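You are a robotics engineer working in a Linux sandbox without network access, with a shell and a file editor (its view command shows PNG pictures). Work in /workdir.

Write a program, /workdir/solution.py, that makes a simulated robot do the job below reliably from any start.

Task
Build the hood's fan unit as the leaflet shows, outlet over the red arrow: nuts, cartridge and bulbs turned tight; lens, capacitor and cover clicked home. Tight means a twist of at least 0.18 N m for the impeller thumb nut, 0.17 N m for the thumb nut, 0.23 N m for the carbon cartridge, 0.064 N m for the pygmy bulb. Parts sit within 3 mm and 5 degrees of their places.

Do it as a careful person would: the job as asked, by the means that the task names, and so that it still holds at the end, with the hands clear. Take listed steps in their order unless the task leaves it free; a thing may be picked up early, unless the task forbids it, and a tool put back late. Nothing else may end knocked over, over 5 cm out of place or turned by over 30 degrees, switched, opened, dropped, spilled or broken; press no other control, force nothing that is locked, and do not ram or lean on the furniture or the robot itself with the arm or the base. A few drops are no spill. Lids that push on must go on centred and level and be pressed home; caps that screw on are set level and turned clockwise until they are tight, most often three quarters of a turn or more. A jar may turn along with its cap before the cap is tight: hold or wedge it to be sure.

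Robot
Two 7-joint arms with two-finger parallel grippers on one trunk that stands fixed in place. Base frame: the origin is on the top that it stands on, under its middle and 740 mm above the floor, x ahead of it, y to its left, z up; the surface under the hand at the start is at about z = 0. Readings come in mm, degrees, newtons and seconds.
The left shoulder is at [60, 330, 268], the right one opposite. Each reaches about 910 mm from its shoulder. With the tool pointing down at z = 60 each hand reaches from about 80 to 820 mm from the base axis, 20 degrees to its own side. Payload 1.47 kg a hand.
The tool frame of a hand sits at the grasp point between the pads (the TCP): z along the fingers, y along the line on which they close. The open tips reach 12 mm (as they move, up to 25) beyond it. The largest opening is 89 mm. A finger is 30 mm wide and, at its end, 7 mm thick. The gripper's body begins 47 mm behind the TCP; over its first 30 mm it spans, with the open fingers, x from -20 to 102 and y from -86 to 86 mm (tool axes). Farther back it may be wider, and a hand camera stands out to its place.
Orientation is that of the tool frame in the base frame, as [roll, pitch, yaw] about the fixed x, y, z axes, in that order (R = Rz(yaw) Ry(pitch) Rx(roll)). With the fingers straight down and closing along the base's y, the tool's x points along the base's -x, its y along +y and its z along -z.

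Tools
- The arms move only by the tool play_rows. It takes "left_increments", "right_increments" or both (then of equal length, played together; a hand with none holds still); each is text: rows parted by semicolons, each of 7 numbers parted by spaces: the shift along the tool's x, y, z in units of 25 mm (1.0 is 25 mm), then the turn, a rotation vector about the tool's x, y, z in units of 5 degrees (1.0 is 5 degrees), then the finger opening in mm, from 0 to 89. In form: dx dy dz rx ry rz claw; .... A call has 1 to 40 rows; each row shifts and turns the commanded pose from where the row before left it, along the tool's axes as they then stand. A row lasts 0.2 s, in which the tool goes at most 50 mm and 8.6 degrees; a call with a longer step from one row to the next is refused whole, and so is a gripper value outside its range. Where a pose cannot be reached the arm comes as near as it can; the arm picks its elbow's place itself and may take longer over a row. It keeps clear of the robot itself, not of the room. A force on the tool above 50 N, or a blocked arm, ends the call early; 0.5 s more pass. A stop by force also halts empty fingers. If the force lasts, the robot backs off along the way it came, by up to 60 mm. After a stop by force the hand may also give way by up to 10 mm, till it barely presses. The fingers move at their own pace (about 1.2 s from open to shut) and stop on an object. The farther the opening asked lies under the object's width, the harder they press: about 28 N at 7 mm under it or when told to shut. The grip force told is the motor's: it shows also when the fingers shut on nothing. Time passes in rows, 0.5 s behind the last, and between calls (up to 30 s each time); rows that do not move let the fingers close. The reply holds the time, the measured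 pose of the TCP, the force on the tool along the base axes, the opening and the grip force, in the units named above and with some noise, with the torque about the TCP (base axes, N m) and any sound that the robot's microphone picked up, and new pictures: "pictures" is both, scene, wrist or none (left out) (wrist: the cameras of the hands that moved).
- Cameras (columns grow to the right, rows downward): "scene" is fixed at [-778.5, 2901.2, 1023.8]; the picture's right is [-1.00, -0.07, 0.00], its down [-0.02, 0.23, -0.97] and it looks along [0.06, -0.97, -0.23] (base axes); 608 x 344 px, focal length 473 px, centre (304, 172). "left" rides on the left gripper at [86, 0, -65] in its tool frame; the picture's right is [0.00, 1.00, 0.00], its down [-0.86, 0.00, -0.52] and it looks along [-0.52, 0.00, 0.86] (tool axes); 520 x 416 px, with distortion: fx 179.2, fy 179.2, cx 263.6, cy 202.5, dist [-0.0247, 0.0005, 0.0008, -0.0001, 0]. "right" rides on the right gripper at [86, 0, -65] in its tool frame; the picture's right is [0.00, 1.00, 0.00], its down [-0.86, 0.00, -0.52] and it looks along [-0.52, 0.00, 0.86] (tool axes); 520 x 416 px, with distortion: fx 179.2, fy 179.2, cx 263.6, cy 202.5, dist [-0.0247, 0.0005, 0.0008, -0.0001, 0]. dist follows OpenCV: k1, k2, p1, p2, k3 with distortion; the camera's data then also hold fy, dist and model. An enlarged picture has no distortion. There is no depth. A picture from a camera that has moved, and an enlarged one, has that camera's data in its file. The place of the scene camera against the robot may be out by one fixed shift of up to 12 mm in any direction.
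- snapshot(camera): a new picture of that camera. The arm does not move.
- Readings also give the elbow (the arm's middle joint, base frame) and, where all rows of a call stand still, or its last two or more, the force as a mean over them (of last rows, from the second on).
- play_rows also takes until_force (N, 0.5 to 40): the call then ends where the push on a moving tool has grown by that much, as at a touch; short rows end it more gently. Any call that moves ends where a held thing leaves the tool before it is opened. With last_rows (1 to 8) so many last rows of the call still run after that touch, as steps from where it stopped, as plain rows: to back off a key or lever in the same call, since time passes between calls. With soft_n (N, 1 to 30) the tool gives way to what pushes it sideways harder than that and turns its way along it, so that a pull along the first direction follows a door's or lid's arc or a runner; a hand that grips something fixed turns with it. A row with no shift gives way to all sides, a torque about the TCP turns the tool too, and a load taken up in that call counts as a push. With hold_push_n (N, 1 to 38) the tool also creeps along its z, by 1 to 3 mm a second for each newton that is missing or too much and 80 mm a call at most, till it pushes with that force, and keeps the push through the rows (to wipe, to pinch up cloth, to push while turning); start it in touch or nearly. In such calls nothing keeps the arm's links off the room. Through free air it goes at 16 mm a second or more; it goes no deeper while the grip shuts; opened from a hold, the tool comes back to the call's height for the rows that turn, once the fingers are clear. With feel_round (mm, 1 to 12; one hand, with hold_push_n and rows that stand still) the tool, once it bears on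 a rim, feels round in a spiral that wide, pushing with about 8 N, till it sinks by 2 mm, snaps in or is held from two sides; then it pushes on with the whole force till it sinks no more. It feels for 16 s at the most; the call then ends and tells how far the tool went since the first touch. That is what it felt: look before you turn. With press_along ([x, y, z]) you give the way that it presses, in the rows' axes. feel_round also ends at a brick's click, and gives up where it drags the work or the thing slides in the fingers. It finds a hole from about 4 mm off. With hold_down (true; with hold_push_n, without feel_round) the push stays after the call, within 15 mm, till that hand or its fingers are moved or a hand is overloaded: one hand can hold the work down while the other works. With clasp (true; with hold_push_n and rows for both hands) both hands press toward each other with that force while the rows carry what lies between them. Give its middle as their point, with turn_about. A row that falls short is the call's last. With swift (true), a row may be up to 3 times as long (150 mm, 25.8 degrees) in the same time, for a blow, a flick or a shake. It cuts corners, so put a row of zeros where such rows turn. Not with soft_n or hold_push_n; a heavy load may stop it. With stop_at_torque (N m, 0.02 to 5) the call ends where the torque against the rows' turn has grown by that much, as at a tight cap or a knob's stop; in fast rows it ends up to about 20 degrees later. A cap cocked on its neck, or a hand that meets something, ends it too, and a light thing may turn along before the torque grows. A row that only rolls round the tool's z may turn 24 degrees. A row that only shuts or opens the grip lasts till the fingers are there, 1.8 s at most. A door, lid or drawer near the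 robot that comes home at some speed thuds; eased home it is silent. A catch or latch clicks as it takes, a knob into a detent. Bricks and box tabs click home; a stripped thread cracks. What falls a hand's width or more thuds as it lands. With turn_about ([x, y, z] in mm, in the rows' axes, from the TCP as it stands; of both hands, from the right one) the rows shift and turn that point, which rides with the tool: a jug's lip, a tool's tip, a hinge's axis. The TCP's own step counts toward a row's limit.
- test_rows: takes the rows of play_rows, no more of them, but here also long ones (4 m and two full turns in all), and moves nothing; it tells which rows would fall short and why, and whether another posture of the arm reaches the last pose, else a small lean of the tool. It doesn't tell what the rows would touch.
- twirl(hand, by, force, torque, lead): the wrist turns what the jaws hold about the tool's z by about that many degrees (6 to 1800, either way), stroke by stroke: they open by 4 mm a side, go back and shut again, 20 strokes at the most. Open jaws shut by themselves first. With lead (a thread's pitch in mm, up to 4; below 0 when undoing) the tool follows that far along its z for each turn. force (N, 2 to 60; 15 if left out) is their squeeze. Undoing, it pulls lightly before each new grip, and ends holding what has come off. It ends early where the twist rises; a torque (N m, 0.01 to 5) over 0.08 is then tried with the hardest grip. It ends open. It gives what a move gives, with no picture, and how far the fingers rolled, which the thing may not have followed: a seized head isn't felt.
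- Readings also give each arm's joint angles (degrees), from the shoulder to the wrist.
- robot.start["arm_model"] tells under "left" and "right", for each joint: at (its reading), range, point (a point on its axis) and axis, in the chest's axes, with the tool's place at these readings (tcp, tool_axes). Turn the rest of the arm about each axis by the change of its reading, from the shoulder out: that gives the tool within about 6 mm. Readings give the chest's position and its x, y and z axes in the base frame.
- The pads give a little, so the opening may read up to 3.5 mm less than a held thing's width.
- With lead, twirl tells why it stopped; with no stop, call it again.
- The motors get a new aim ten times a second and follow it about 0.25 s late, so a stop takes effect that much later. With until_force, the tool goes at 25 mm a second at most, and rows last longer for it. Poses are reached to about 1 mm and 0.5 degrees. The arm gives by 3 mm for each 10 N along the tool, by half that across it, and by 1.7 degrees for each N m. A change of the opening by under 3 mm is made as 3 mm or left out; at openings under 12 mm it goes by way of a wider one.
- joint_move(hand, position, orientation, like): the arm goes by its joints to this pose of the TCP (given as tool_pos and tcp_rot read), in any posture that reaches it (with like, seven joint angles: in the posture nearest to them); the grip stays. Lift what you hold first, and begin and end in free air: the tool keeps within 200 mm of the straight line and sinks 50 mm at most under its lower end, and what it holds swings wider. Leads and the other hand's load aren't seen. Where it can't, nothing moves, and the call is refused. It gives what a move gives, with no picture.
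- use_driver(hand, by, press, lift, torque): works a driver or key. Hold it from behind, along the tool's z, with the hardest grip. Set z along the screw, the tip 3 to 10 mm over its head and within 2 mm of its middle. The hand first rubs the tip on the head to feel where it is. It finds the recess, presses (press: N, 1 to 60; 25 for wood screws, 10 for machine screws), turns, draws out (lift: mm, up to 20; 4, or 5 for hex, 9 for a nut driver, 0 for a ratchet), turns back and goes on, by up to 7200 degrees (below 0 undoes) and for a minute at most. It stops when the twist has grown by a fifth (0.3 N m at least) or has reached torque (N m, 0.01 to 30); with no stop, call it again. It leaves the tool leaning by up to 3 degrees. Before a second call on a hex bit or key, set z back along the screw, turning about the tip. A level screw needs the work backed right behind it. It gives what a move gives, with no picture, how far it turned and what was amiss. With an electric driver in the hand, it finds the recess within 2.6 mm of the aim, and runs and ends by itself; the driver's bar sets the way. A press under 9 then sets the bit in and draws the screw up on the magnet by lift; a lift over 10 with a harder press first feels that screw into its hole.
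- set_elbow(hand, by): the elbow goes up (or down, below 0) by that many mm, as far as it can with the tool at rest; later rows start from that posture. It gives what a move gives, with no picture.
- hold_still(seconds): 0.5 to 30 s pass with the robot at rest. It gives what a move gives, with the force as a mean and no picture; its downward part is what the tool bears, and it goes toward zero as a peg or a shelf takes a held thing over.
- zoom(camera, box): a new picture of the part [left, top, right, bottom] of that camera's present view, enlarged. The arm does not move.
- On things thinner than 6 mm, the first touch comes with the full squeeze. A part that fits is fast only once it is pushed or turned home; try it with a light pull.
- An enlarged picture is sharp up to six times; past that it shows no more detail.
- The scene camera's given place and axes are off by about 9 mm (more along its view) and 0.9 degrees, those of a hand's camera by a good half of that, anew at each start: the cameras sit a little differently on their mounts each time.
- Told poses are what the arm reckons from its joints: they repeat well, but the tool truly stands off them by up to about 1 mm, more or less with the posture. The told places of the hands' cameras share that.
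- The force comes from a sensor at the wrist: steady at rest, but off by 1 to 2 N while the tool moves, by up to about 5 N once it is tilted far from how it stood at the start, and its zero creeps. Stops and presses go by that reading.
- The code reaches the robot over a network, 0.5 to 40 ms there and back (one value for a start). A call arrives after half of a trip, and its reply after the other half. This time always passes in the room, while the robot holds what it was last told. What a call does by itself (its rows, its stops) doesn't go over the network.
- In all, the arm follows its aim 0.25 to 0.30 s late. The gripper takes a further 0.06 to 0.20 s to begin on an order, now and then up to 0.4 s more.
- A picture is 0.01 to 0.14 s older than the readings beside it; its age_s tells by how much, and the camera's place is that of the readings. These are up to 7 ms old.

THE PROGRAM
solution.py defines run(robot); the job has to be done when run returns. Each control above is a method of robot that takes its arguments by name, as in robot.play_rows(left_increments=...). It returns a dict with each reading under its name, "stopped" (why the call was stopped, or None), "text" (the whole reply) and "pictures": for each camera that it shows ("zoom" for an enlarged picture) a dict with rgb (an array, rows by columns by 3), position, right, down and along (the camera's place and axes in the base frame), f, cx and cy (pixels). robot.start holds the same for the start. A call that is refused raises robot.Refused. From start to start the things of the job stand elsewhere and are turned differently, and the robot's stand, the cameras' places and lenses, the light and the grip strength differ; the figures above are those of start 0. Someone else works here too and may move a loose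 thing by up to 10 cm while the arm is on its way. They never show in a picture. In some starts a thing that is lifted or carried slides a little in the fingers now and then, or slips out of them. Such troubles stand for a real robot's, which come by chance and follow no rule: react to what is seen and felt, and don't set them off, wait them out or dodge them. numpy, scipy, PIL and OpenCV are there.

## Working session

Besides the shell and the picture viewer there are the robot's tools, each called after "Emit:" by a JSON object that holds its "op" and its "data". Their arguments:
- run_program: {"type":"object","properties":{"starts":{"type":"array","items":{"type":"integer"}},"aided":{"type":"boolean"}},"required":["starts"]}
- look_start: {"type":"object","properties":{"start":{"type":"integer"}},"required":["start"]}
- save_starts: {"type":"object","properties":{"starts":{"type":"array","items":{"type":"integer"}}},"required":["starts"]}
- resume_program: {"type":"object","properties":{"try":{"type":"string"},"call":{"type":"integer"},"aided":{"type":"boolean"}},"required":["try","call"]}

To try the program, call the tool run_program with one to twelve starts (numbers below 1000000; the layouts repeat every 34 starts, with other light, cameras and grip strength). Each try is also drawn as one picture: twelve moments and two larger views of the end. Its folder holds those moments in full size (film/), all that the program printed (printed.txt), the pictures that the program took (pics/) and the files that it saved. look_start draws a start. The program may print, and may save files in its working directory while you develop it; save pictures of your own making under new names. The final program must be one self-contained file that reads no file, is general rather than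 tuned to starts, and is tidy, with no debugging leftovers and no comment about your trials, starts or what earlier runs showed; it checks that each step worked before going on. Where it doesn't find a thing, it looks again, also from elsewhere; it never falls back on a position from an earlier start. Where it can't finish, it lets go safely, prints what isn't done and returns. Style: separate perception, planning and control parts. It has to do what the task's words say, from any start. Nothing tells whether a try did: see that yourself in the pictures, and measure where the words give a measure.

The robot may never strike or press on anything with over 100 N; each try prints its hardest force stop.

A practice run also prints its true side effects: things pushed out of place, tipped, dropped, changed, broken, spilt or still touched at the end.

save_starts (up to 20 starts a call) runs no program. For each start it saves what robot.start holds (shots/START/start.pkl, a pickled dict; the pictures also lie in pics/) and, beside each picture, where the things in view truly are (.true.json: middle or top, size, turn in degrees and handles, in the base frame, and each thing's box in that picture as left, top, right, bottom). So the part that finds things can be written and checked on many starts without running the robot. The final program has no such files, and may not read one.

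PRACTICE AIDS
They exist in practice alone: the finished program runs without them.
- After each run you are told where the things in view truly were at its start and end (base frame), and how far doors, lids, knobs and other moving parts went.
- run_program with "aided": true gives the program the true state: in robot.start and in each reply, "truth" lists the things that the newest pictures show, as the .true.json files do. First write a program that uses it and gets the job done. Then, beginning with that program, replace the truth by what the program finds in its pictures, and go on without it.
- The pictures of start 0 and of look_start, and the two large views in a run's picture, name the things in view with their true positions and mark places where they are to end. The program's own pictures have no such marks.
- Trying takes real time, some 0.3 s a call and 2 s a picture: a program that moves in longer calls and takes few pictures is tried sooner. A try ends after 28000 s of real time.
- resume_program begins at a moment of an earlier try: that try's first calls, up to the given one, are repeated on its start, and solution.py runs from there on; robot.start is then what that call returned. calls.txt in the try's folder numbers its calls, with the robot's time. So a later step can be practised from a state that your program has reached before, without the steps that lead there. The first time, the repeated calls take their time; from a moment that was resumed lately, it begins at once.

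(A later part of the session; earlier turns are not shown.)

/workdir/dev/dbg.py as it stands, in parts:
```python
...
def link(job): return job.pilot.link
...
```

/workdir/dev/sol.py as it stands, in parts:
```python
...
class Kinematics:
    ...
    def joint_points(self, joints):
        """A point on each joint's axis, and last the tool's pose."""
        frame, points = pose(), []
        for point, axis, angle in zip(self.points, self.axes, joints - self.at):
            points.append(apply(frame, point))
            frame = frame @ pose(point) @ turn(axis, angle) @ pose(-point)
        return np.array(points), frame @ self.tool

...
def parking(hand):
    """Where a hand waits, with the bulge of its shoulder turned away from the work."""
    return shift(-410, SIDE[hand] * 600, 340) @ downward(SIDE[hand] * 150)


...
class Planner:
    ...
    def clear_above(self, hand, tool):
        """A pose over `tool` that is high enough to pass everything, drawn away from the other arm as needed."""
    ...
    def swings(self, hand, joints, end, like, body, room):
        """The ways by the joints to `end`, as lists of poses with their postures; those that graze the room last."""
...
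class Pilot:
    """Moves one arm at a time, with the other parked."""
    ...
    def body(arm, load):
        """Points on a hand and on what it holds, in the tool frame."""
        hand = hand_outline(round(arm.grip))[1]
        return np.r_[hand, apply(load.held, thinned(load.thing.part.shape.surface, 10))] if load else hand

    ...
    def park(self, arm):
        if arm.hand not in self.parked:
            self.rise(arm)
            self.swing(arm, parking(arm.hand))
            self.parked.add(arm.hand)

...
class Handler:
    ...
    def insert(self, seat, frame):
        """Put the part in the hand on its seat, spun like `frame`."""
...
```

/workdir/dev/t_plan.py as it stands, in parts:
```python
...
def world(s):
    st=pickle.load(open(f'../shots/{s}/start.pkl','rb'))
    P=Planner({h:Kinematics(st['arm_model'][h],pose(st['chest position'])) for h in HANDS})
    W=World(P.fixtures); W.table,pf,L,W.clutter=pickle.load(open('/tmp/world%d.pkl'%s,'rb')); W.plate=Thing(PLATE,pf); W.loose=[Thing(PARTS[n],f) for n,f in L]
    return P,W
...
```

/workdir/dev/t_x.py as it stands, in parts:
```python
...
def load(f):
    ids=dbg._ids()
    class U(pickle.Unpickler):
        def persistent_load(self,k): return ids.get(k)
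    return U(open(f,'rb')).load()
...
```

```bash
cd /workdir; sed -n 330,672p src/h_job.py
```

```text
            log("plate", apply(fit.motion, frame[:3, 3]) - frame[:3, 3], rotation_vector(fit.motion), fit.support, fit.points)
            if fit.support < 0.4:
                raise Trouble("the plate isn't where it was")
            plate.frame = fit.motion @ plate.frame
            tool = load.tool_for(plate.frame @ spun)
            arm.settle(shift(z=seat.entry + 4) @ tool)
            for force, feeling_above in ((3, np.inf), (8, seat.entry - 3.5), (8, 0)):
                if arm.tool[2, 3] - tool[2, 3] > feeling_above:
                    arm.feel_round(width)
                    if math.dist(arm.tool[:2, 3], tool[:2, 3]) > ASTRAY:
                        break
                arm.lower(tool[2, 3] - 3, force)
                log("pushed", force, arm.tool[:3, 3] - tool[:3, 3], arm.reading("ft_force"))
                load.check()
                if arm.tool[2, 3] - tool[2, 3] < seat.gap:
                    load.follow()
                    return
            arm.go(shift(z=seat.entry + 12 + tool[2, 3] - arm.aim[2, 3]) @ arm.aim, step=8)
        raise Trouble(f"the {seat.part.name} doesn't go in")

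    def press(self, thing, seat):
        """Press on a part with the fingertips, and again harder if it should have clicked and hasn't."""
        top = thing.part.shape.high[2]
        holds = self.planner.holds(pressing(top), ROUND, self.world.plate.frame @ seat.frame, self.world.room(thing))
        if not holds:
            raise Trouble(f"there is no room to press on the {thing.part.name}")
        hold = min(holds.values(), key=lambda hold: hold.cost + HANDOVER_COST * (hold.hand != self.arm.hand))
        self.reach(hold.hand, hold.tool, hold.grasp.opening, seat.gap + 22)
        self.arm.set_grip(hold.grasp.opening)
        self.arm.settle(shift(z=seat.gap + 10) @ hold.tool)
        for force in (seat.push, 1.3 * seat.push):
            reply = self.arm.lower(hold.tool[2, 3] - 3 - force / 2.2, force, step=2)  # keep
            log("pressed", force, self.arm.tool[:3, 3] - hold.tool[:3, 3], self.arm.reading("ft_force"), bool(reply["stopped"]))
            if self.arm.link.clicked or not seat.clicks:
                break
        self.arm.move(shift(z=25) @ self.arm.aim, step=12)
        self.arm.grip = FULL_OPENING / 2
        self.withdraw()

    def make_safe(self):
        """After a trouble: put down what is held, or forget what has been lost, and draw the hand back."""
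        load = self.load
        if load and self.arm.holding():
            self.withdraw()
            self.set_down(self.planner.resting_place(load.thing.part, load.hold, self.world.room(load.thing)))
        elif self.target is not None:
            if load:
                load.follow()
                self.world.loose.remove(load.thing)
                self.load = None
            self.withdraw()
        self.target = None


class Turning:
    """Turns the part in the hand down its thread, stroke by stroke."""

    def __init__(self, handler, seat, thing):
        self.handler, self.thread, self.thing = handler, seat.thread, thing
        self.grasp, self.goal = seat.part.grasps[0], handler.world.plate.frame @ seat.frame
        self.thing.frame = pose(self.thing.frame[:3, 3]) @ turn(Z, heading(self.thing.frame[:2, 0]))
        turnings = partial(handler.planner.turnings, seat.part, self.goal, handler.world.room(thing))
        sweeps = turnings() or turnings(limit=np.inf)
        if not sweeps:
            raise Trouble(f"there is no room to turn the {seat.part.name}")
        self.sweep = min(sweeps, key=lambda sweep: sweep.cost + HANDOVER_COST * (sweep.hand != self.arm.hand))
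        self.zeros = []   # the twist that the wrist reads with nothing to turn
        log("sweep", self.sweep.hand, self.sweep.first, self.sweep.last, self.sweep.cost)

    @property
    def arm(self):
        return self.handler.arm

    @property
    def roll(self):
        return self.sweep.roll(self.arm.aim)

    def measure(self):
        """See how far the part has gone down."""
        thing = self.thing
        fit = fit_edges([self.arm.look_at(thing.surface(), 12)], [thing], thing.frame, [0.4, 0.4, 3, 0, 0, 0],
                        CLOSE, self.handler.world.things(thing))
        log("measured", fit.support, fit.points)
        if fit.support > 0.33:
            thing.frame = fit.motion @ thing.frame

    def next_grip(self):
        """The pose from which the longest stroke can be made."""
        sweep, symmetry = self.sweep, self.thing.part.symmetry
        ahead = (sweep.roll(self.thing.frame @ self.grasp.frame) - sweep.first) % (360 / len(symmetry))
        tool = pose(self.thing.frame[:3, 3] - self.goal[:3, 3]) @ sweep.tool
        return tool @ turn(Z, sweep.first + (0 if symmetry is ROUND else ahead))

    def grip(self):
        self.zeros.append(self.arm.twist())
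        self.arm.set_grip(self.grasp.width - self.thing.part.squeeze)
        if not self.arm.holding():
            raise Trouble(f"the {self.thing.part.name} isn't on its thread")

    def take_hold(self):
        """Keep the present hold if it serves for turning; else take the part anew, from straight above."""
        handler, sweep = self.handler, self.sweep
        if handler.load:
            if sweep.hand == self.arm.hand and self.arm.aim[2, 2] < -0.99 and sweep.first <= self.roll <= sweep.last:
                handler.load = None
                self.zeros.append(self.arm.twist())
                return
            handler.let_go()
        handler.reach(sweep.hand, self.next_grip(), self.grasp.opening, 45)
        self.measure()
        self.arm.settle(shift(z=35) @ self.next_grip())
        self.arm.lower(self.next_grip()[2, 3], 6, step=5)
        self.grip()

    def wind_back(self):
        self.arm.set_grip(self.grasp.width + SLACK)
        if self.thing.part.symmetry is not ROUND:
            self.arm.go(shift(z=25) @ self.arm.aim)
        self.measure()
        self.arm.roll(self.sweep.roll(self.next_grip()) - self.roll)
        self.arm.go(self.next_grip(), step=5, until_force=7)
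        self.grip()
        log("stroke", self.thing.frame[:3, 3] - self.goal[:3, 3], self.arm.width, self.zeros[-1])

    def is_tight(self, twists):
        """Whether these twists, one for each small step, show the thread's end: by a peak, or by slipping fingers."""
        second, highest = np.sort([0.0, 0.0, *twists])[-2:] - self.thread.twist
        return bool(highest > 0.16 or second > (0.06 if len(twists) < 16 else 0.025))

    def tighten(self):
        """Returns whether the part got tight."""
        thread, twists, snug_from = self.thread, [], None
        self.take_hold()
        try:
            for _ in range(90):
                if self.sweep.last - self.roll < 8:
                    self.wind_back()
                start = self.roll
                if snug_from is None:
                    reply = self.arm.roll(self.sweep.last - start, thread.pitch, thread.pace,
                                          stop_at_torque=thread.snug)
                    snug_from = len(twists) if reply["stopped"] else None
                else:
                    self.arm.roll(thread.step, still=2)
                    twists.append(self.arm.twist() - np.median(self.zeros))
                    if len(twists) >= snug_from + 3 and max(twists[-3:]) < 0.035 + 0.1 * thread.twist:
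                        snug_from = None
                log("turned", self.sweep.roll(self.arm.tool) - start, snug_from is not None, (twists or [0.0])[-1], self.arm.reading("ft_force"))
                self.thing.frame = self.thing.frame @ turn(Z, start - self.roll)
                if self.is_tight(twists):
                    return True
            return False
        finally:
            self.arm.set_grip(self.grasp.width + SLACK)
            self.handler.withdraw()


class Step:
    """One step of the leaflet."""

    def __init__(self, handler, seat):
        self.handler, self.seat = handler, seat
        self.pilot, self.world, self.planner = handler.pilot, handler.world, handler.planner
        self.thing = None        # the part that is being worked on
        self.oriented = []       # things whose ends have been told apart
        self.at_plate = False    # whether a hand has worked at the plate since that was last checked
        self.entered = False     # whether the part is on its guide
        self.tries = 0           # to make it fast, since it was put there
        self.fast = False
        self.troubles = 0

    @property
    def goal(self):
        return self.world.plate.frame @ self.seat.frame

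    @property
    def height(self):
        return self.thing.frame[2, 3] - self.goal[2, 3]

    def sits_within(self, height):
        """Whether the part sits straight over its seat, and less than this above it."""
        frame = self.thing.frame
        return (self.height < height and math.dist(frame[:2, 3], self.goal[:2, 3]) < 4.5
                and angle_between(frame[:3, 2], Z) < 4)

    def candidates(self):
        """The loose parts that fit the seat, the nearest first."""
        things = [thing for thing in self.world.loose if thing.part is self.seat.part]
        return sorted(things, key=lambda thing: math.dist(thing.middle, self.goal[:3, 3]))

    def choose(self):
        """The next pick and place for the nearest part that can be taken."""
        part, things = self.seat.part, self.candidates()
        for self.thing in things:
            if part.ends_alike and self.thing not in self.oriented:
                self.pilot.find_top(self.thing)
                self.oriented.append(self.thing)
            room = self.world.room(self.thing)
            plan = (self.planner.transfer(self.thing, self.goal, self.seat.entry + 15, room)
                    or self.planner.turnover(self.thing, room))
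            if plan:
                return plan
        raise Trouble(f"there is no way to take the {part.name}" if things else f"the {part.name} wasn't found")

    def bring(self):
        """Take a part one move on toward its seat."""
        taking, placing, final = self.choose()
        log("==", self.seat.name, taking.hand, (self.seat.part.grasps + self.seat.part.last_resorts + self.seat.part.turnovers).index(taking.grasp), taking.cost, placing.cost, final)
        self.entered, self.fast, self.tries = False, False, 0
        self.handler.pick(self.thing, taking)
        if final:
            self.at_plate, self.pilot.link.clicked = True, False
            self.handler.insert(self.seat, placing.frame)
            self.entered = True
        else:
            self.handler.set_down(placing.frame)
            if taking.grasp in self.seat.part.turnovers:
                self.world.loose.remove(self.thing)
                self.pilot.look_round(self.thing.middle, self.seat.part, fallen=True)

    def fasten(self):
        """Turn or press the part home, as far as it needs that."""
        seat, link = self.seat, self.pilot.link
        self.at_plate, self.tries = True, self.tries + 1
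        if seat.thread:
            self.fast = Turning(self.handler, seat, self.thing).tighten()
            return
        if self.handler.load:
            self.handler.let_go()
        if seat.push and (self.tries > 1 or (not link.clicked if seat.clicks else self.height > 1.8)):
            self.handler.press(self.thing, seat)
        self.fast = link.clicked or not seat.clicks

    def is_on_guide(self, arms):
        """Whether these arms' cameras see the part on its guide."""
        body = self.seat.part.shape.surface
        guide = np.r_[apply(self.goal, body), apply(self.goal, body) + min(self.seat.entry, 25) * Z]
        pictures = [arm.look_at(guide, 10) for arm in arms]
        seen = bool(pictures) and self.world.find_on_guide(pictures, self.thing, self.seat)
        log("fitted", self.seat.name, self.fast, seen, self.thing.frame[:3, 3] - self.goal[:3, 3])
        return seen

    def is_home(self):
        return self.fast and self.sits_within(SEATED * (1 if self.tries < 2 else 1.7))

    def advance(self):
        """Do what comes next. Returns whether the step is done."""
        most_tries = 2 if self.seat.thread or self.seat.push else 1
        if not self.entered or self.tries >= most_tries or not self.sits_within(self.seat.gap + 1):
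            self.bring()
        if not self.entered:
            return False
        self.fasten()
        if not (self.is_on_guide([self.handler.arm]) and self.is_home()):
            raise Trouble(f"the {self.seat.part.name} isn't home")
        return True

    def recover(self):
        """Find out afresh how things stand. Returns whether the step is done after all."""
        if self.entered and self.handler.load:
            self.handler.let_go()
        self.handler.make_safe()
        if self.at_plate:
            self.pilot.check_plate()
            self.at_plate = False
        if self.entered and self.thing in self.world.loose:
            if self.is_on_guide(self.pilot.close_views(apply(self.goal, self.seat.part.shape.middle), 2)):
                return self.is_home()
            self.world.loose.remove(self.thing)
        self.entered = False
        if self.troubles > 1 and self.thing in self.world.loose:
            self.world.loose.remove(self.thing)
        fallen = self.thing is not None and self.thing not in self.world.loose
        self.pilot.look_round((self.thing or self.world.plate).middle, self.seat.part, fallen)
        for self.thing in self.candidates()[:1]:
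            self.entered = self.sits_within(self.seat.gap + 1)
        return False

    def run(self):
        unsure = False
        for _ in range(4 * PATIENCE):
            try:
                done, unsure = self.recover() if unsure else self.advance(), False
            except MISHAPS as trouble:
                print(f"{self.seat.name}: {trouble}")
                done, unsure, self.troubles = False, True, self.troubles + 1
                if self.handler.target is not None:
                    self.planner.setbacks.append((self.handler.arm.hand, self.handler.target))
            if not unsure:
                self.handler.target = None
            if done:
                self.world.mount(self.thing, self.seat)
                return
            if self.troubles == PATIENCE:
                break
        raise Trouble(f"the {self.seat.name} couldn't be fitted")


class Job:
    def __init__(self, robot):
        self.pilot = Pilot(robot)
        self.handler = Handler(self.pilot)
        self.world, self.planner = self.pilot.world, self.pilot.planner

    def make_room(self):
        """Draw the plate a little way off if it stands too near an arm's base to be worked on."""
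        plate = self.world.plate
        plan = self.planner.is_cramped(plate.frame) and self.planner.plate_shift(plate, self.world.room(plate))
        if plan:
            try:
                self.handler.slide_plate(*plan)
            except MISHAPS as trouble:
                print(f"While making room: {trouble}")
                self.handler.make_safe()
            self.pilot.check_plate()

    def fit(self, seat):
        Step(self.handler, seat).run()

    def finish(self):
        """Leave the hands empty and clear of the work."""
        parking_moves = [partial(self.pilot.park, arm) for arm in self.pilot.arms.values()]
        for move in [self.handler.make_safe] * 2 + parking_moves:
            try:
                move()
            except MISHAPS as trouble:
                print(f"While clearing away: {trouble}")

    def run(self):
        try:
            self.pilot.take_stock()
            self.make_room()
            for seat in STEPS:
                self.fit(seat)
        except MISHAPS as trouble:
            print(f"Giving up: {trouble}")
        self.finish()
        undone = [seat.name for seat in STEPS if seat not in self.world.mounted]
        print("Not done: " + ", ".join(undone) if undone else "The fan unit is built.")


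def run(robot):
    Job(robot).run()
```

Emit:
{"op": "save_starts", "data": {"starts": [369]}}

```text
shots/369: start.pkl, pics/000_scene.true.json, pics/000_right.true.json, pics/000_left.true.json
```

```bash
cd /workdir; cat dev/t_x.py | head -40; cat > dev/t_369.py <<'EOF'
import sys, pickle, numpy as np
sys.path.insert(0,'dev')
import sol as S
np.set_printoptions(precision=0, suppress=True, linewidth=200)
st = pickle.load(open('shots/369/start.pkl','rb'))
for k in st:
    if k not in ('pictures','arm_model','text'): print(k, st[k])
class R: start=st
p = S.Pilot(R)
arm = p.arms['left']
print('above', p.planner.clear_above('left', arm.aim)[:3,3])
room = p.world.room()
for way in p.planner.swings('left', arm.joints, S.parking('left'), None, p.body(arm,None), room):
    print('way', [(t[:3,3], q) for t,q in way])
way = p.planner.swings('left', arm.joints, S.parking('left'), None, p.body(arm,None), room)[0]
for q in np.linspace(arm.joints, way[0][1], 10):
    pts, tool = arm.kinematics.joint_points(q)
    print(q, tool[:3,3], tool[:3,2]*100, pts[3], pts[4])
print(arm.kinematics.limits)
EOF
OMP_NUM_THREADS=1 timeout 100 python dev/t_369.py; cat runs/056_start369/printed.txt
```

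```text
import sys; sys.path.insert(0,'/workdir/dev')
from dbg import *
import dbg, glob
from sol import *
def load(f):
    ids=dbg._ids()
    class U(pickle.Unpickler):
        def persistent_load(self,k): return ids.get(k)
    return U(open(f,'rb')).load()
if __name__=='__main__':
    for d in sorted(glob.glob('runs/051_*'))+sorted(glob.glob('runs/049_*')):
        f=sorted(glob.glob(d+'/state_*.pkl'))[0]; print(d,load(f).world.table.round().tolist())
    W,pics,place,part,_=load('runs/051_start343/fall_214.pkl')
    print(place)
    ims=[]
    for i,p in enumerate(pics):
        uv=p.project(np.array([[-54,554,36.]]))[0][0]
        print(i,p.camera[:3,3],uv)
        im=(255*(p.rgb[...,::-1]/255.)**0.7).astype(np.uint8).copy()
        cv2.circle(im,(int(uv[0]),int(uv[1])),40,(0,255,0),1)
        cv2.imwrite('v/f%02d.png'%i,im[::-1,::-1])
stopped None
clock 0.0
left_tool_pos [388.4, -50.1, 312.0]
left_tcp_rot [180.0, 0.0, -180.0]
left_ft_force [0.0, 0.0, 0.0]
left_ft_torque [0.0, 0.0, 0.0]
left_width 88.9
left_grasp_force 0.1
left_joint angles [42.5, 4.5, 7.0, 97.8, -0.6, 77.8, -130.4]
left_elbow [111.2, 274.9, 556.0]
right_tool_pos [417.2, -486.2, 322.3]
right_tcp_rot [-180.0, 0.0, -179.9]
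right_ft_force [0.0, 0.0, 0.0]
right_ft_torque [0.0, 0.0, 0.0]
right_width 88.9
right_grasp_force 0.1
right_joint angles [-66.4, -22.1, 35.4, 118.8, 12.8, 79.8, 144.5]
right_elbow [60.3, -253.1, 556.2]
chest position [0.0, -0.0, 267.9]
chest axes [[1.0, 0.0, 0.0], [0.0, 1.0, 0.0], [0.0, 0.0, 1.0]]
above [388. -50. 312.]
way [(array([-410.,  600.,  340.]), array([-151.,   13.,    1.,   82.,   -0.,   85.,    0.]))]
way [(array([330., 560., 340.]), array([-39., -24.,  -1., 122.,  -0.,  82.,   5.])), (array([-410.,  600.,  340.]), array([-151.,   13.,    1.,   82.,   -0.,   85.,    0.]))]
way [(array([400., 200., 340.]), array([ 18., -22.,   2., 120.,   1.,  82.,  65.])), (array([-410.,  600.,  340.]), array([-151.,   13.,    1.,   82.,   -0.,   85.,    0.]))]
way [(array([488., 180., 329.]), array([ 15.,  -5.,   4., 106.,  -1.,  79., -85.])), (array([457., 404., 339.]), array([-12., -15.,   2., 114.,  -0.,  81., -40.])), (array([330., 560., 340.]), array([-39., -24.,  -1., 122.,  -0.,  82.,   5.])), (array([-410.,  600.,  340.]), array([-151.,   13.,    1.,   82.,   -0.,   85.,    0.]))]
[  42.    4.    7.   98.   -1.   78. -130.] [388. -50. 312.] [  -0.    0. -100.] [111. 275. 556.] [339.   8. 559.]
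[  21.    5.    6.   96.   -1.   79. -116.] [512. 100. 315.] [  -0.   -0. -100.] [132. 296. 555.] [444. 135. 562.]
[  -0.    6.    6.   94.   -1.   79. -101.] [570. 287. 319.] [  -0.   -0. -100.] [145. 326. 553.] [494. 294. 566.]
[-22.   7.   5.  93.  -0.  80. -87.] [553. 484. 322.] [   0.   -0. -100.] [145. 359. 552.] [480. 462. 569.]
[-43.   8.   4.  91.  -0.  81. -72.] [462. 661. 325.] [   0.   -0. -100.] [131. 392. 550.] [403. 614. 572.]
[-65.   9.   4.  89.  -0.  82. -58.] [310. 792. 328.] [   0.   -0. -100.] [105. 418. 549.] [272. 726. 575.]
[-86.  10.   3.  87.  -0.  82. -43.] [118. 856. 331.] [   0.   -0. -100.] [ 69. 433. 547.] [108. 781. 578.]
[-108.   11.    2.   86.   -0.   83.  -29.] [-86. 843. 334.] [   0.    0. -100.] [ 29. 434. 545.] [-66. 770. 581.]
[-129.   12.    2.   84.   -0.   84.  -14.] [-271.  754.  337.] [   0.    0. -100.] [-11. 418. 543.] [-225.  694.  584.]
[-151.   13.    1.   82.   -0.   85.    0.] [-410.  600.  340.] [  -0.    0. -100.] [-43. 388. 541.] [-344.  562.  587.]
[[-175.  175.]
 [-116.  118.]
 [-175.  175.]
 [  -3.  181.]
 [-175.  175.]
 [   0.  178.]
 [-175.  175.]]
1 Giving up: the left arm was stopped: stopped (left hand): the arm was blocked (arm near the robot's body); the commanded pose is n
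3 Not done: grommet 1, grommet 2, grommet 3, motor, impeller, impeller nut, housing, guard, thumb nut 1, thumb nut 2, cartridge, bul
```

View /workdir/runs/056_start369/film.png

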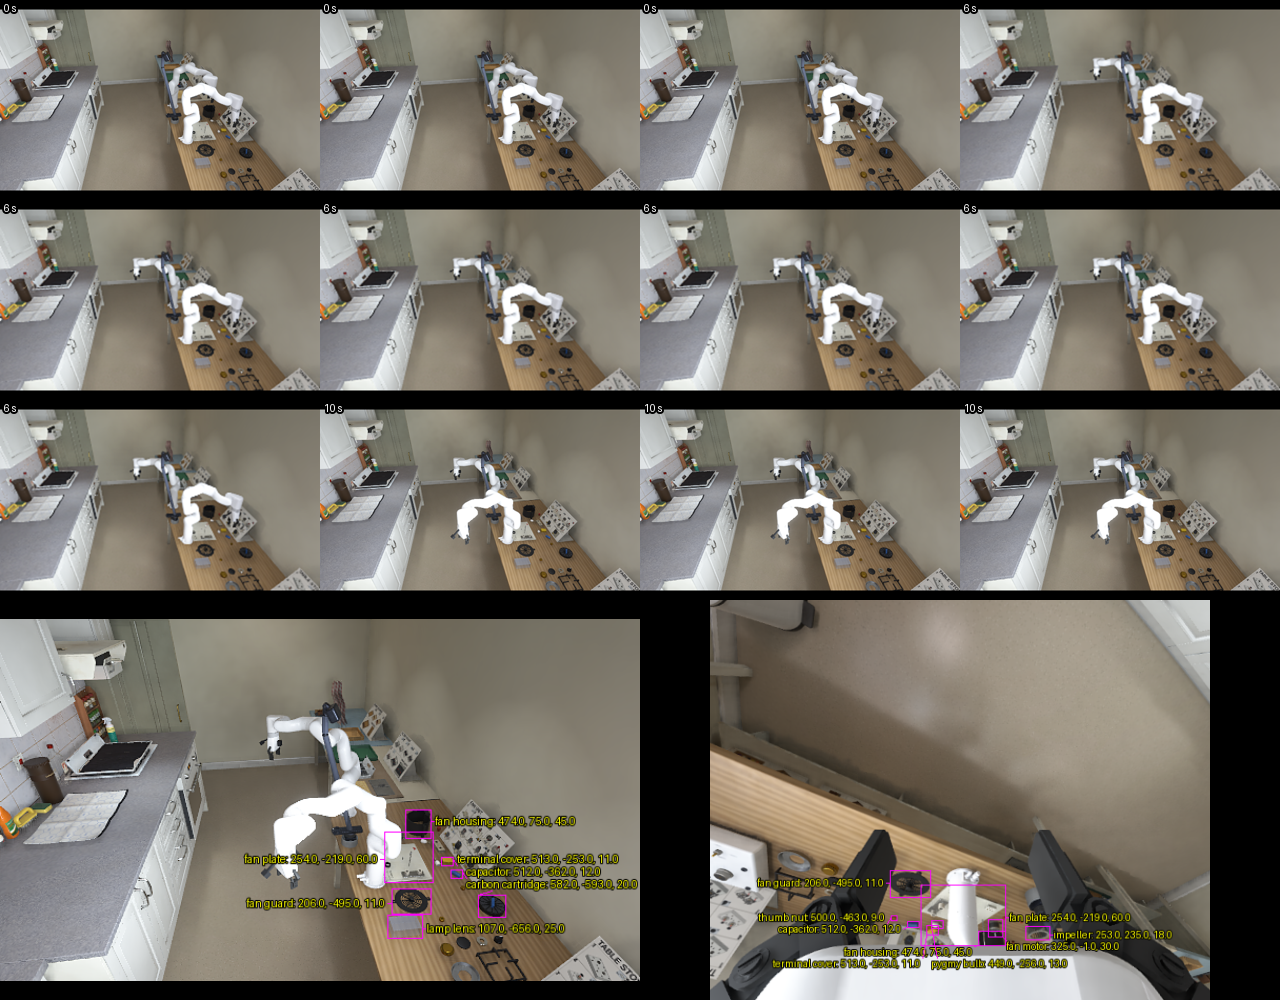

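```bash
cd /workdir; cat dev/devsolution.py; ls runs/056_start369/film; cat > solution.py <<'EOF'
import sys; sys.path.insert(0,'/workdir/dev')
import numpy as np
import sol as S
def run(robot):
    p = S.Pilot(robot)
    for hand in ('left','right'):
        arm = p.arms[hand]
        print(hand, 'start', arm.joints, arm.tool[:3,3])
        try:
            p.park(arm)
            print('ok', p.link.readings['clock'])
        except S.Trouble as t:
            print('TROUBLE', p.link.readings['text'])
            robot.snapshot(camera='scene'); robot.snapshot(camera=hand)
            break
EOF
```

```text
import sys
sys.path.insert(0,'/workdir/dev')
from dbg import *
def run(robot):
    to_file(); keep_falls(); full(robot)
00_0s.png
01_0s.png
02_0s.png
03_6s.png
04_6s.png
05_6s.png
06_6s.png
07_6s.png
08_6s.png
09_10s.png
10_10s.png
11_10s.png
```

Emit:
{"op": "run_program", "data": {"starts": [369], "aided": true}}

```text
start 369: the program ran to its end; ended at 11 s after 2 calls; force stops 0; side effects: none; picture: runs/058_start369/film.png
truly, at the start (base frame, mm): fan plate middle [254.0, -219.0, 60.0], turned -93.0 degrees; rubber grommet middle [459.0, 240.0, 5.0], turned -54.0 degrees; rubber grommet middle [230.0, 111.0, 5.0], turned -90.0 degrees; rubber grommet middle [241.0, 8.0, 5.0], turned 22.0 degrees; fan motor middle [325.0, -1.0, 30.0], turned -96.0 degrees; impeller middle [253.0, 235.0, 18.0], turned 35.0 degrees; fan housing middle [474.0, 75.0, 45.0], turned -90.0 degrees; fan guard middle [206.0, -495.0, 11.0], turned -3.0 degrees; impeller thumb nut middle [596.0, 38.0, 14.0], turned 34.0 degrees; thumb nut middle [500.0, -463.0, 9.0], turned 22.0 degrees; thumb nut middle [302.0, -635.0, 9.0], turned -64.0 degrees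; carbon cartridge middle [582.0, -593.0, 20.0], turned -122.0 degrees; pygmy bulb middle [459.0, -72.0, 13.0], turned -32.0 degrees; pygmy bulb middle [449.0, -256.0, 13.0], turned 88.0 degrees; lamp lens middle [107.0, -656.0, 25.0], turned -92.0 degrees; capacitor middle [512.0, -362.0, 12.0], turned -55.0 degrees
truly, at the end (base frame, mm): fan plate middle [254.0, -219.0, 60.0], turned -93.0 degrees; rubber grommet middle [459.0, 240.0, 5.0], turned -54.0 degrees; rubber grommet middle [230.0, 111.0, 5.0], turned -90.0 degrees; rubber grommet middle [241.0, 8.0, 5.0], turned 22.0 degrees; fan motor middle [325.0, -1.0, 30.0], turned -96.0 degrees; impeller middle [253.0, 235.0, 18.0], turned 35.0 degrees; fan housing middle [474.0, 75.0, 45.0], turned -90.0 degrees; fan guard middle [206.0, -495.0, 11.0], turned -3.0 degrees; impeller thumb nut middle [596.0, 38.0, 14.0], turned 34.0 degrees; thumb nut middle [500.0, -463.0, 9.0], turned 22.0 degrees; carbon cartridge middle [582.0, -593.0, 20.0], turned -122.0 degrees; pygmy bulb middle [459.0, -72.0, 13.0], turned -32.0 degrees; pygmy bulb middle [449.0, -256.0, 13.0], turned 88.0 degrees; lamp lens middle [107.0, -656.0, 25.0], turned -92.0 degrees; capacitor middle [512.0, -362.0, 12.0], turned -55.0 degrees; terminal cover middle [513.0, -253.0, 11.0], turned 167.0 degrees
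left start [  42.5    4.5    7.    97.8   -0.6   77.8 -130.4] [388.4 -50.1 312. ]
ok 7.5
right start [-66.4 -22.1  35.3 118.8  12.8  79.7 144.5] [ 417.2 -486.3  322. ]
ok 11.2
```

```bash
cd /workdir; grep -l "arm was stopped" runs/*/log.txt | head -20; grep -h "arm was stopped" runs/*/log.txt | cut -c1-200 | head -20; echo; grep -h "passed its limit" runs/05[156]*/log.txt | cut -c1-220; grep -B6 -A4 "passed its limit" runs/056_start377/log.txt | cut -c1-200
```

```text
runs/049_start299/log.txt
runs/056_start369/log.txt
[728 1125] !!!! lens: the left arm was stopped: stopped (left hand): the force on the tool passed its limit at 50 N (the readings are from after the stop); the commanded pose is now the measured one
[1 4] !!!! Giving up: the left arm was stopped: stopped (left hand): the arm was blocked (arm near the robot's body); the commanded pose is now the measured one

[111 137] STOPPED stopped in row 3 (left hand): the force on the tool passed its limit at 50 N (the readings are from after the stop); the commanded pose is now the measured one
[112 144] STOPPED stopped in row 3 (left hand): the force on the tool passed its limit at 50 N (the readings are from after the stop); the commanded pose is now the measured one
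[704 1082] STOPPED stopped in row 8 (left hand): the force on the tool passed its limit at 55 N (the readings are from after the stop); the commanded pose is now the measured one
[103 121] gripped [ 1.42 -0.32  0.7 ] 15.6 17.8 17.2 [-0.3  0.1 -0.1]
[104 121] confirm grommet [-1.6   1.23] 0.833 48 0.071
[106 124] carried 99 159 179 179 129 72
[108 127] in hand [-0.58 -0.19 -0.22] [0.42 0.46 0.05] 0.673 49
[109 127] plate [0.73 0.14 0.75] [-0.    0.   -0.05] 0.886 878
[111 130] pushed 3 [-0.03 -0.43 17.78] [-0.2 -0.1  0.9]
[112 144] STOPPED stopped in row 3 (left hand): the force on the tool passed its limit at 50 N (the readings are from after the stop); the commanded pose is now the measured one
[113 144] pushed 8 [-4.63  3.97 -1.32] [ 3.1 -0.9 -1.4]
[117 147] on guide 0 [-1.36 -0.43  1.82] [ 0. -0. -0.] 0.868 68
[117 147] fitted grommet 1 True True [-1.36 -0.43  1.82]
[117 147] #### SAVED before grommet 2 real 223 cpu 32 mem 363
--
[689 1055] carried 97 177 197 197 197 197 197 197 197 197 157
[691 1062] in hand [ 1.27  0.79 -1.45] [-0.73 -0.11  0.76] 0.701 107
[692 1062] plate [-1.2 -0.5  0.1] [ 0.   -0.    0.43] 0.766 482
[695 1067] pushed 3 [-0.35  0.22  1.42] [-0.1 -0.3  0.6]
[703 1080] pressed 30.0 [2.2  1.04 0.42] [-4.6 -1.6 10.1] False
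[704 1082] HEARD ['heard: snap']
[704 1082] STOPPED stopped in row 8 (left hand): the force on the tool passed its limit at 55 N (the readings are from after the stop); the commanded pose is now the measured one
[704 1082] pressed 39.0 [ 3.1   2.14 -0.58] [-2.9 -0.4  5.4] True
[708 1085] on guide 0 [ 0.13  0.59 -2.42] [ 0.  0. -0.] 0.993 146
[708 1085] fitted cover True True [ 0.13  0.59 -2.42]
[708 1085] #### SAVED before capacitor real 1356 cpu 75 mem 363
```

View /workdir/runs/058_start369/film.png

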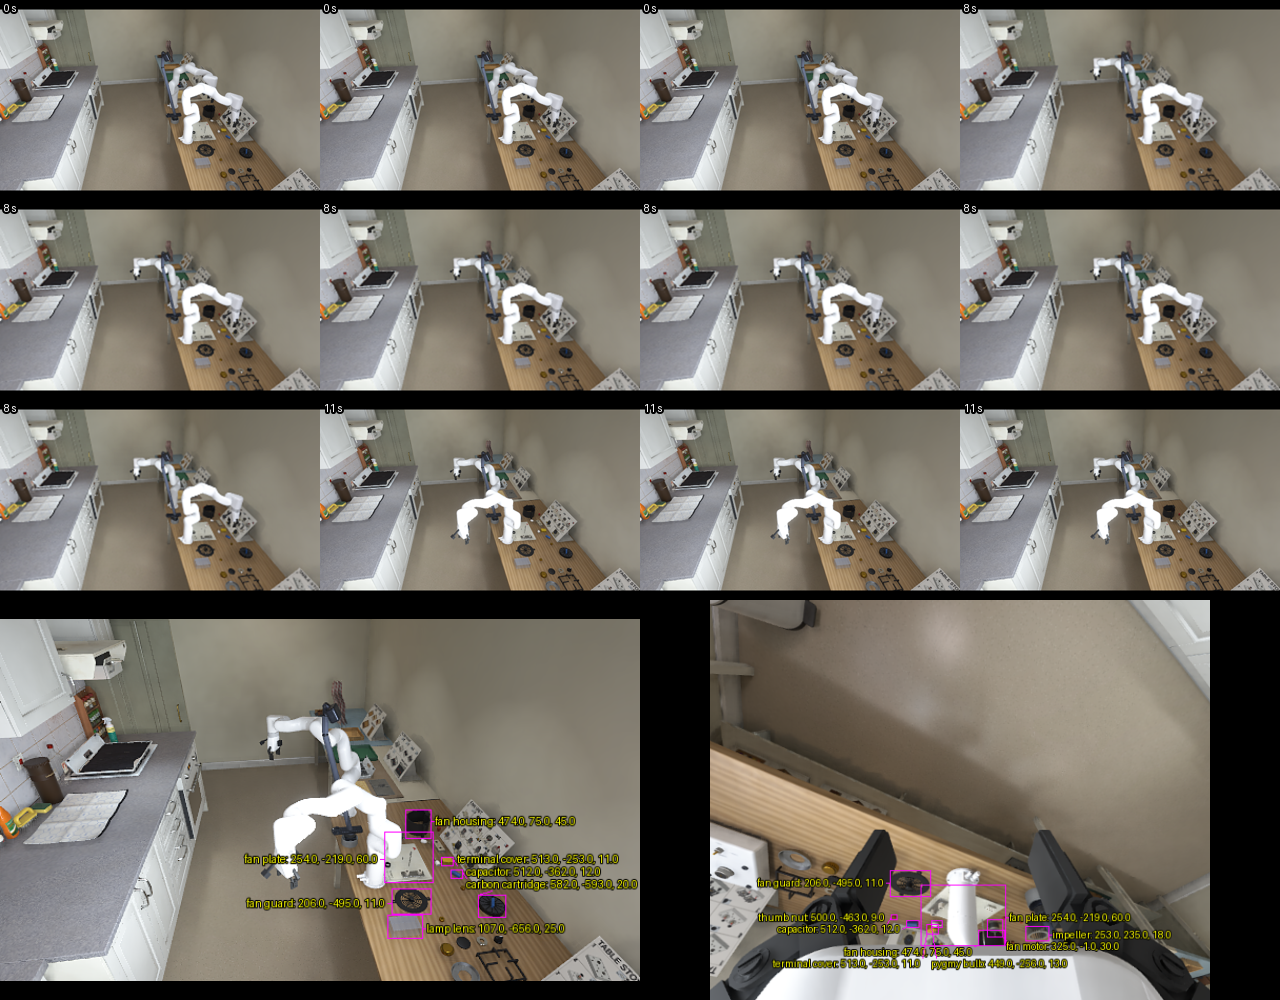

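```bash
cd /workdir; cat runs/05[156]*/log.txt | grep -o "swing [0-9]" | sort | uniq -c; for s in 056_start377 051_start343; do echo == $s; sed -n 1,40p runs/$s/log.txt | grep -v "^\[.*\] \(fit\|found\|cand\)" | cut -c1-170 | tail -22; done; sed -n 105,114p runs/056_start377/calls.txt; ls runs/056_start377 | head -30; ls runs/056_start377/pics | sed -n 60,90p | tr '\n' ' '
```

```text
   1114 swing 1
    329 swing 2
      1 swing 4
== 056_start377
[90 76] #### SAVED before grommet 1 real 171 cpu 29 mem 363
[90 76] == grommet 1 left 1 0.658 0.353 True
[92 98] swing 2
[97 112] confirm grommet [ 0.42 -0.12] 0.988 84 0.0
[101 117] confirm grommet [-0.37  0.1 ] 0.976 84 0.007
[103 121] gripped [ 1.42 -0.32  0.7 ] 15.6 17.8 17.2 [-0.3  0.1 -0.1]
[104 121] confirm grommet [-1.6   1.23] 0.833 48 0.071
[106 124] carried 99 159 179 179 129 72
[108 127] in hand [-0.58 -0.19 -0.22] [0.42 0.46 0.05] 0.673 49
[109 127] plate [0.73 0.14 0.75] [-0.    0.   -0.05] 0.886 878
[111 130] pushed 3 [-0.03 -0.43 17.78] [-0.2 -0.1  0.9]
[112 144] STOPPED stopped in row 3 (left hand): the force on the tool passed its limit at 50 N (the readings are from after the stop); the commanded pose is now the measu
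[113 144] pushed 8 [-4.63  3.97 -1.32] [ 3.1 -0.9 -1.4]
[117 147] on guide 0 [-1.36 -0.43  1.82] [ 0. -0. -0.] 0.868 68
[117 147] #### SAVED before grommet 2 real 223 cpu 32 mem 363
[117 147] == grommet 2 left 1 0.0 0.422 True
[120 152] confirm grommet [ 0.52 -0.94] 1.0 85 0.015
[124 158] confirm grommet [0.21 0.4 ] 0.988 84 0.045
[126 162] gripped [-0.29 -0.22  0.1 ] 15.2 17.8 17.1 [0.2 0.2 0. ]
[127 162] confirm grommet [0.26 1.23] 0.717 46 0.063
[129 164] carried 127 127 127 127 127 127 127 127 167 167 167
[131 170] in hand [0.04 0.23 0.25] [-0.36  0.94 -0.03] 0.523 44
== 051_start343
[90 76] #### SAVED before grommet 1 real 163 cpu 30 mem 362
[90 76] == grommet 1 left 0 0.648 0.452 True
[92 98] swing 2
[97 113] confirm grommet [-0.05  0.25] 1.0 84 0.0
[99 117] confirm grommet [-0.26  0.13] 0.952 84 0.06
[101 121] gripped [ 0.43 -0.32 -0.6 ] 14.8 17.8 15.1 [ 0.1 -0.2  0.2]
[102 121] confirm grommet [0.68 1.3 ] 0.711 45 0.075
[106 127] in hand [-0.36  0.    0.63] [ 0.    0.99 -0.  ] 0.739 46
[107 127] plate [ 1.48 -1.2   0.03] [-0.    0.   -0.22] 0.885 1048
[110 130] pushed 3 [ 0.19  0.92 18.55] [-0.3  0.1  0.7]
[111 137] STOPPED stopped in row 3 (left hand): the force on the tool passed its limit at 50 N (the readings are from after the stop); the commanded pose is now the measu
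[112 138] pushed 8 [-2.31  1.12 -2.25] [-0.2 -0.4  0.9]
[116 140] on guide 0 [-1.34 -0.4   0.9 ] [0. 0. 0.] 0.924 66
[116 140] #### SAVED before grommet 2 real 237 cpu 32 mem 362
[116 140] == grommet 2 left 0 0.0 0.437 True
[119 147] confirm grommet [ 0.19 -0.72] 0.988 84 0.06
[123 152] confirm grommet [ 0.21 -0.66] 1.0 85 0.045
[125 156] gripped [ 0.06  0.07 -0.4 ] 15.3 17.8 15.2 [ 0.  -0.2 -0.1]
[126 156] confirm grommet [ 0.4  -1.01] 0.8 45 0.409
[130 162] in hand [-0.64 -0.04 -0.7 ] [0.09 1.25 0.01] 0.739 46
[131 162] plate [-0.98  0.04 -0.09] [ 0.   -0.    0.21] 0.927 1218
[133 165] pushed 3 [ 0.47 -0.17 18.82] [ 0.1 -0.5  0.7]
105 123.5 s play_rows
106 123.6 s test_rows
107 126.6 s play_rows
108 126.7 s zoom
109 126.7 s zoom
110 128.0 s play_rows
111 129.5 s play_rows
112 143.6 s play_rows
113 144.3 s play_rows
114 145.7 s play_rows
calls.txt
f_c0097_001_grommet.jpg
f_c0101_002_grommet.jpg
f_c0104_003_grommet.jpg
f_c0108_004_grommet.jpg
f_c0109_005_plate.jpg
f_c0109_006_plate.jpg
f_c0117_007_grommet.jpg
f_c0120_008_grommet.jpg
f_c0124_009_grommet.jpg
f_c0127_010_grommet.jpg
f_c0131_011_grommet.jpg
f_c0131_012_grommet.jpg
f_c0131_013_grommet.jpg
f_c0131_014_grommet.jpg
f_c0132_015_plate.jpg
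f_c0132_016_plate.jpg
f_c0141_017_grommet.jpg
f_c0144_018_grommet.jpg
f_c0146_019_grommet.jpg
f_c0149_020_grommet.jpg
f_c0153_021_grommet.jpg
f_c0153_022_grommet.jpg
f_c0153_023_grommet.jpg
f_c0153_024_grommet.jpg
f_c0154_025_plate.jpg
f_c0154_026_plate.jpg
f_c0164_027_grommet.jpg
f_c0167_028_motor.jpg
f_c0169_029_motor.jpg
042_zoom.png 043_zoom.json 043_zoom.png 047_zoom.json 047_zoom.png 049_zoom.json 049_zoom.png 050_zoom.json 050_zoom.png 051_zoom.json 051_zoom.png 052_zoom.json 052_zoom.png 055_zoom.json 055_zoom.png 056_zoom.json 056_zoom.png 057_zoom.json 057_zoom.png 058_zoom.json 058_zoom.png 060_zoom.json 060_zoom.png 061_zoom.json 061_zoom.png 062_zoom.json 062_zoom.png 063_zoom.json 063_zoom.png 066_zoom.json 066_zoom.png 
```

```bash
cd /workdir; cat dev/dbg.py | head -90; grep -n "Seat(" -A1 src/b_parts.py | head -50
```

```text
import os
os.environ['OMP_NUM_THREADS']='1'
import sol, pickle, time, resource, traceback
from devtruth import *
np.set_printoptions(precision=2,suppress=True,linewidth=200)
N=[0]; CALLS=[0]; CLOCK=[0]; T0=time.time()
def log(*a):
    print('[%d %.0f]'%(CALLS[0],CLOCK[0]),*[round(float(x),3) if isinstance(x,(float,np.floating)) else x for x in a],flush=True,file=OUT[0])
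sol.log=log
OUT=[None]
def to_file():
    OUT[0]=open('log.txt','w')
    def p(*a): print(CALLS[0],str(*a)[:130]); log('!!!!',*a)
    sol.print=p
_fit=sol.fit_edges
def draw(p,things,others,motion):
    im=(255*(p.rgb[...,::-1]/255.)**0.7).astype(np.uint8).copy()
    pts,_=sol.visible_edges(p,[Thing(t.part,motion@t.frame) for t in things],others)
    for u,v in p.project(pts)[0]: im[int(v+.5),int(u+.5)]=(0,255,0)
    return im[::-1,::-1]
def fit(pictures,things,pivot,freedom,spreads=FINE,others=(),**k):
    f=_fit(pictures,things,pivot,freedom,spreads,others,**k)
    if SAVE[0] and len(pictures)<=2 and spreads is not SEARCH and len(spreads)!=11:
        for p in pictures:
            N[0]+=1; cv2.imwrite('f_c%04d_%03d_%s.jpg'%(CALLS[0],N[0],things[0].part.name.replace(' ','')),draw(p,things,others,f.motion),[1,88])
    return f
SAVE=[True]; CAP=[1600]
sol.fit_edges=fit
_call=sol.Link.call
def call(self,tool,**k):
    if CALLS[0]>CAP[0]: raise Enough()
    CALLS[0]+=1
    try: r=_call(self,tool,**k)
    except sol.Trouble as e:
        CALLS[0]-=1; log("REFUSED",str(e)[:200]); raise
    CLOCK[0]=r.get('clock',CLOCK[0])
    if r.get('truth'): self.truth=r['truth']
    h=[x for x in r['text'].split('\n') if 'heard' in x]
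    if h: log('HEARD',h)
    s=r.get('stopped')
    if s and 'as much as was asked' not in s and 'torque' not in s and 'twist' not in s: log('STOPPED',s)
    return r
sol.Link.call=call
def extra(r): return [x for x in r['text'].split('\n') if not x.startswith(('left_','right_','chest','clock','truth'))]
_leads=sol.World.leads; _examine=sol.World.examine
def dump(name,obj):
    ids={id(v):k for k,v in _ids().items()}
    class P(pickle.Pickler):
        def persistent_id(self,o): return ids.get(id(o))
    P(open('%s_%d.pkl'%(name,CALLS[0]),'wb')).dump(obj)
def keep_falls():
    def leads(self,pictures,part,place,reach):
        if reach<400: dump('fall',(self,pictures,place,part,[]))
        return _leads(self,pictures,part,place,reach)
    def examine(self,pictures,lead):
        dump('exam',(self,pictures,lead,[])); return _examine(self,pictures,lead)
    sol.World.leads=leads; sol.World.examine=examine
def _ids():
    d={'P'+k:v for k,v in vars(sol).items() if isinstance(v,sol.Part)}; d['ROUND']=sol.ROUND
    d.update({'S'+s.name:s for s in sol.STEPS})
    for k,p in list(d.items()):
        if isinstance(p,sol.Part): d.update({k+'g%d'%i:g for i,g in enumerate(p.grasps+p.last_resorts+p.turnovers)})
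    return d
def link(job): return job.pilot.link
def save(job):
    L=link(job); ids={id(v):k for k,v in _ids().items()}; ids[id(L.robot)]='robot'
    class P(pickle.Pickler):
        def persistent_id(self,o): return ids.get(id(o))
    r=L.readings; L.readings={k:v for k,v in r.items() if k!='pictures'}
    P(open('state_%d.pkl'%CALLS[0],'wb')).dump(job); L.readings=r
def restore(robot,run,call):
    import glob
    ids=_ids(); ids['robot']=robot
    class U(pickle.Unpickler):
        def persistent_load(self,k): return ids[k]
    CALLS[0]=call
    return U(open('/workdir/runs/%s/state_%d.pkl'%(run,call),'rb')).load()
def show(arm,tag,r=None):
    log(tag,'t',arm.link.readings['clock'],arm.tool[:3,3],'yaw',heading(arm.tool[:2,0]),'F',arm.reading('ft_force'),'T',arm.link.readings[arm.hand+'_ft_torque'],'w',arm.width,arm.reading('grasp_force'),'j7',arm.joints[6],*(extra(r) if r else []))
def snap(arm,points,border,name):
    p=arm.look_at(points,border); cv2.imwrite('s_c%d_%s.jpg'%(CALLS[0],name),(255*(p.rgb[::-1,::-1,::-1]/255.)**0.7).astype(np.uint8)); return p
_jfit=sol.Job.fit
UNTIL=[None]
class Enough(Exception): pass
def jfit(self,seat):
    if seat in self.world.mounted: return
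    if seat.name==UNTIL[0]: raise Enough()
    save(self); log('#### SAVED before',seat.name,'real %.0f cpu %.0f mem %d'%(time.time()-T0,time.process_time(),resource.getrusage(0).ru_maxrss/1024))
    return _jfit(self,seat)
sol.Job.fit=jfit
294:    *[Seat(f"grommet {i + 1}", GROMMET, shift(*at, PLATE_TOP), 20, 13.5, push=8.0) for i, at in enumerate(STUDS)],
295:    Seat("motor", MOTOR, shift(*FAN, 21), 11),
296:    Seat("impeller", IMPELLER, shift(*FAN, 60.3), 21, 9.0),
297:    Seat("impeller nut", IMPELLER_NUT, shift(*FAN, 68.6), 13, 7.8, NUT(0.18)),
298:    Seat("housing", HOUSING, shift(*FAN, PLATE_TOP), 108),
299:    Seat("guard", GUARD, shift(*FAN, 102), 18),
300:    *[Seat(f"thumb nut {i + 1}", THUMB_NUT, shift(*at, 106), 14, 7.8, NUT(0.17)) for i, at in enumerate(RODS)],
301:    Seat("cartridge", CARTRIDGE, shift(*FAN, 106.8), 17.2, 4.5, Thread(0.23, 3.0, 4.0, 0.13, 1.5)),
302:    *[Seat(f"bulb {i + 1}", BULB, shift(*at, 22.5), 17.5, 7.8, Thread(0.064, 2.8, 8.0, 0.07, 3.0))
303-      for i, at in enumerate(SOCKETS)],
304:    Seat("cover", COVER, shift(*TERMINAL, PLATE_TOP), 13, 5.0, **SNAP),
305:    Seat("capacitor", CAPACITOR, shift(*CLIP, PLATE_TOP), 14, 5.0, **SNAP),
306:    Seat("lens", LENS, shift(*LAMP, PLATE_TOP), 66, 4.0, **SNAP),
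307-]
```

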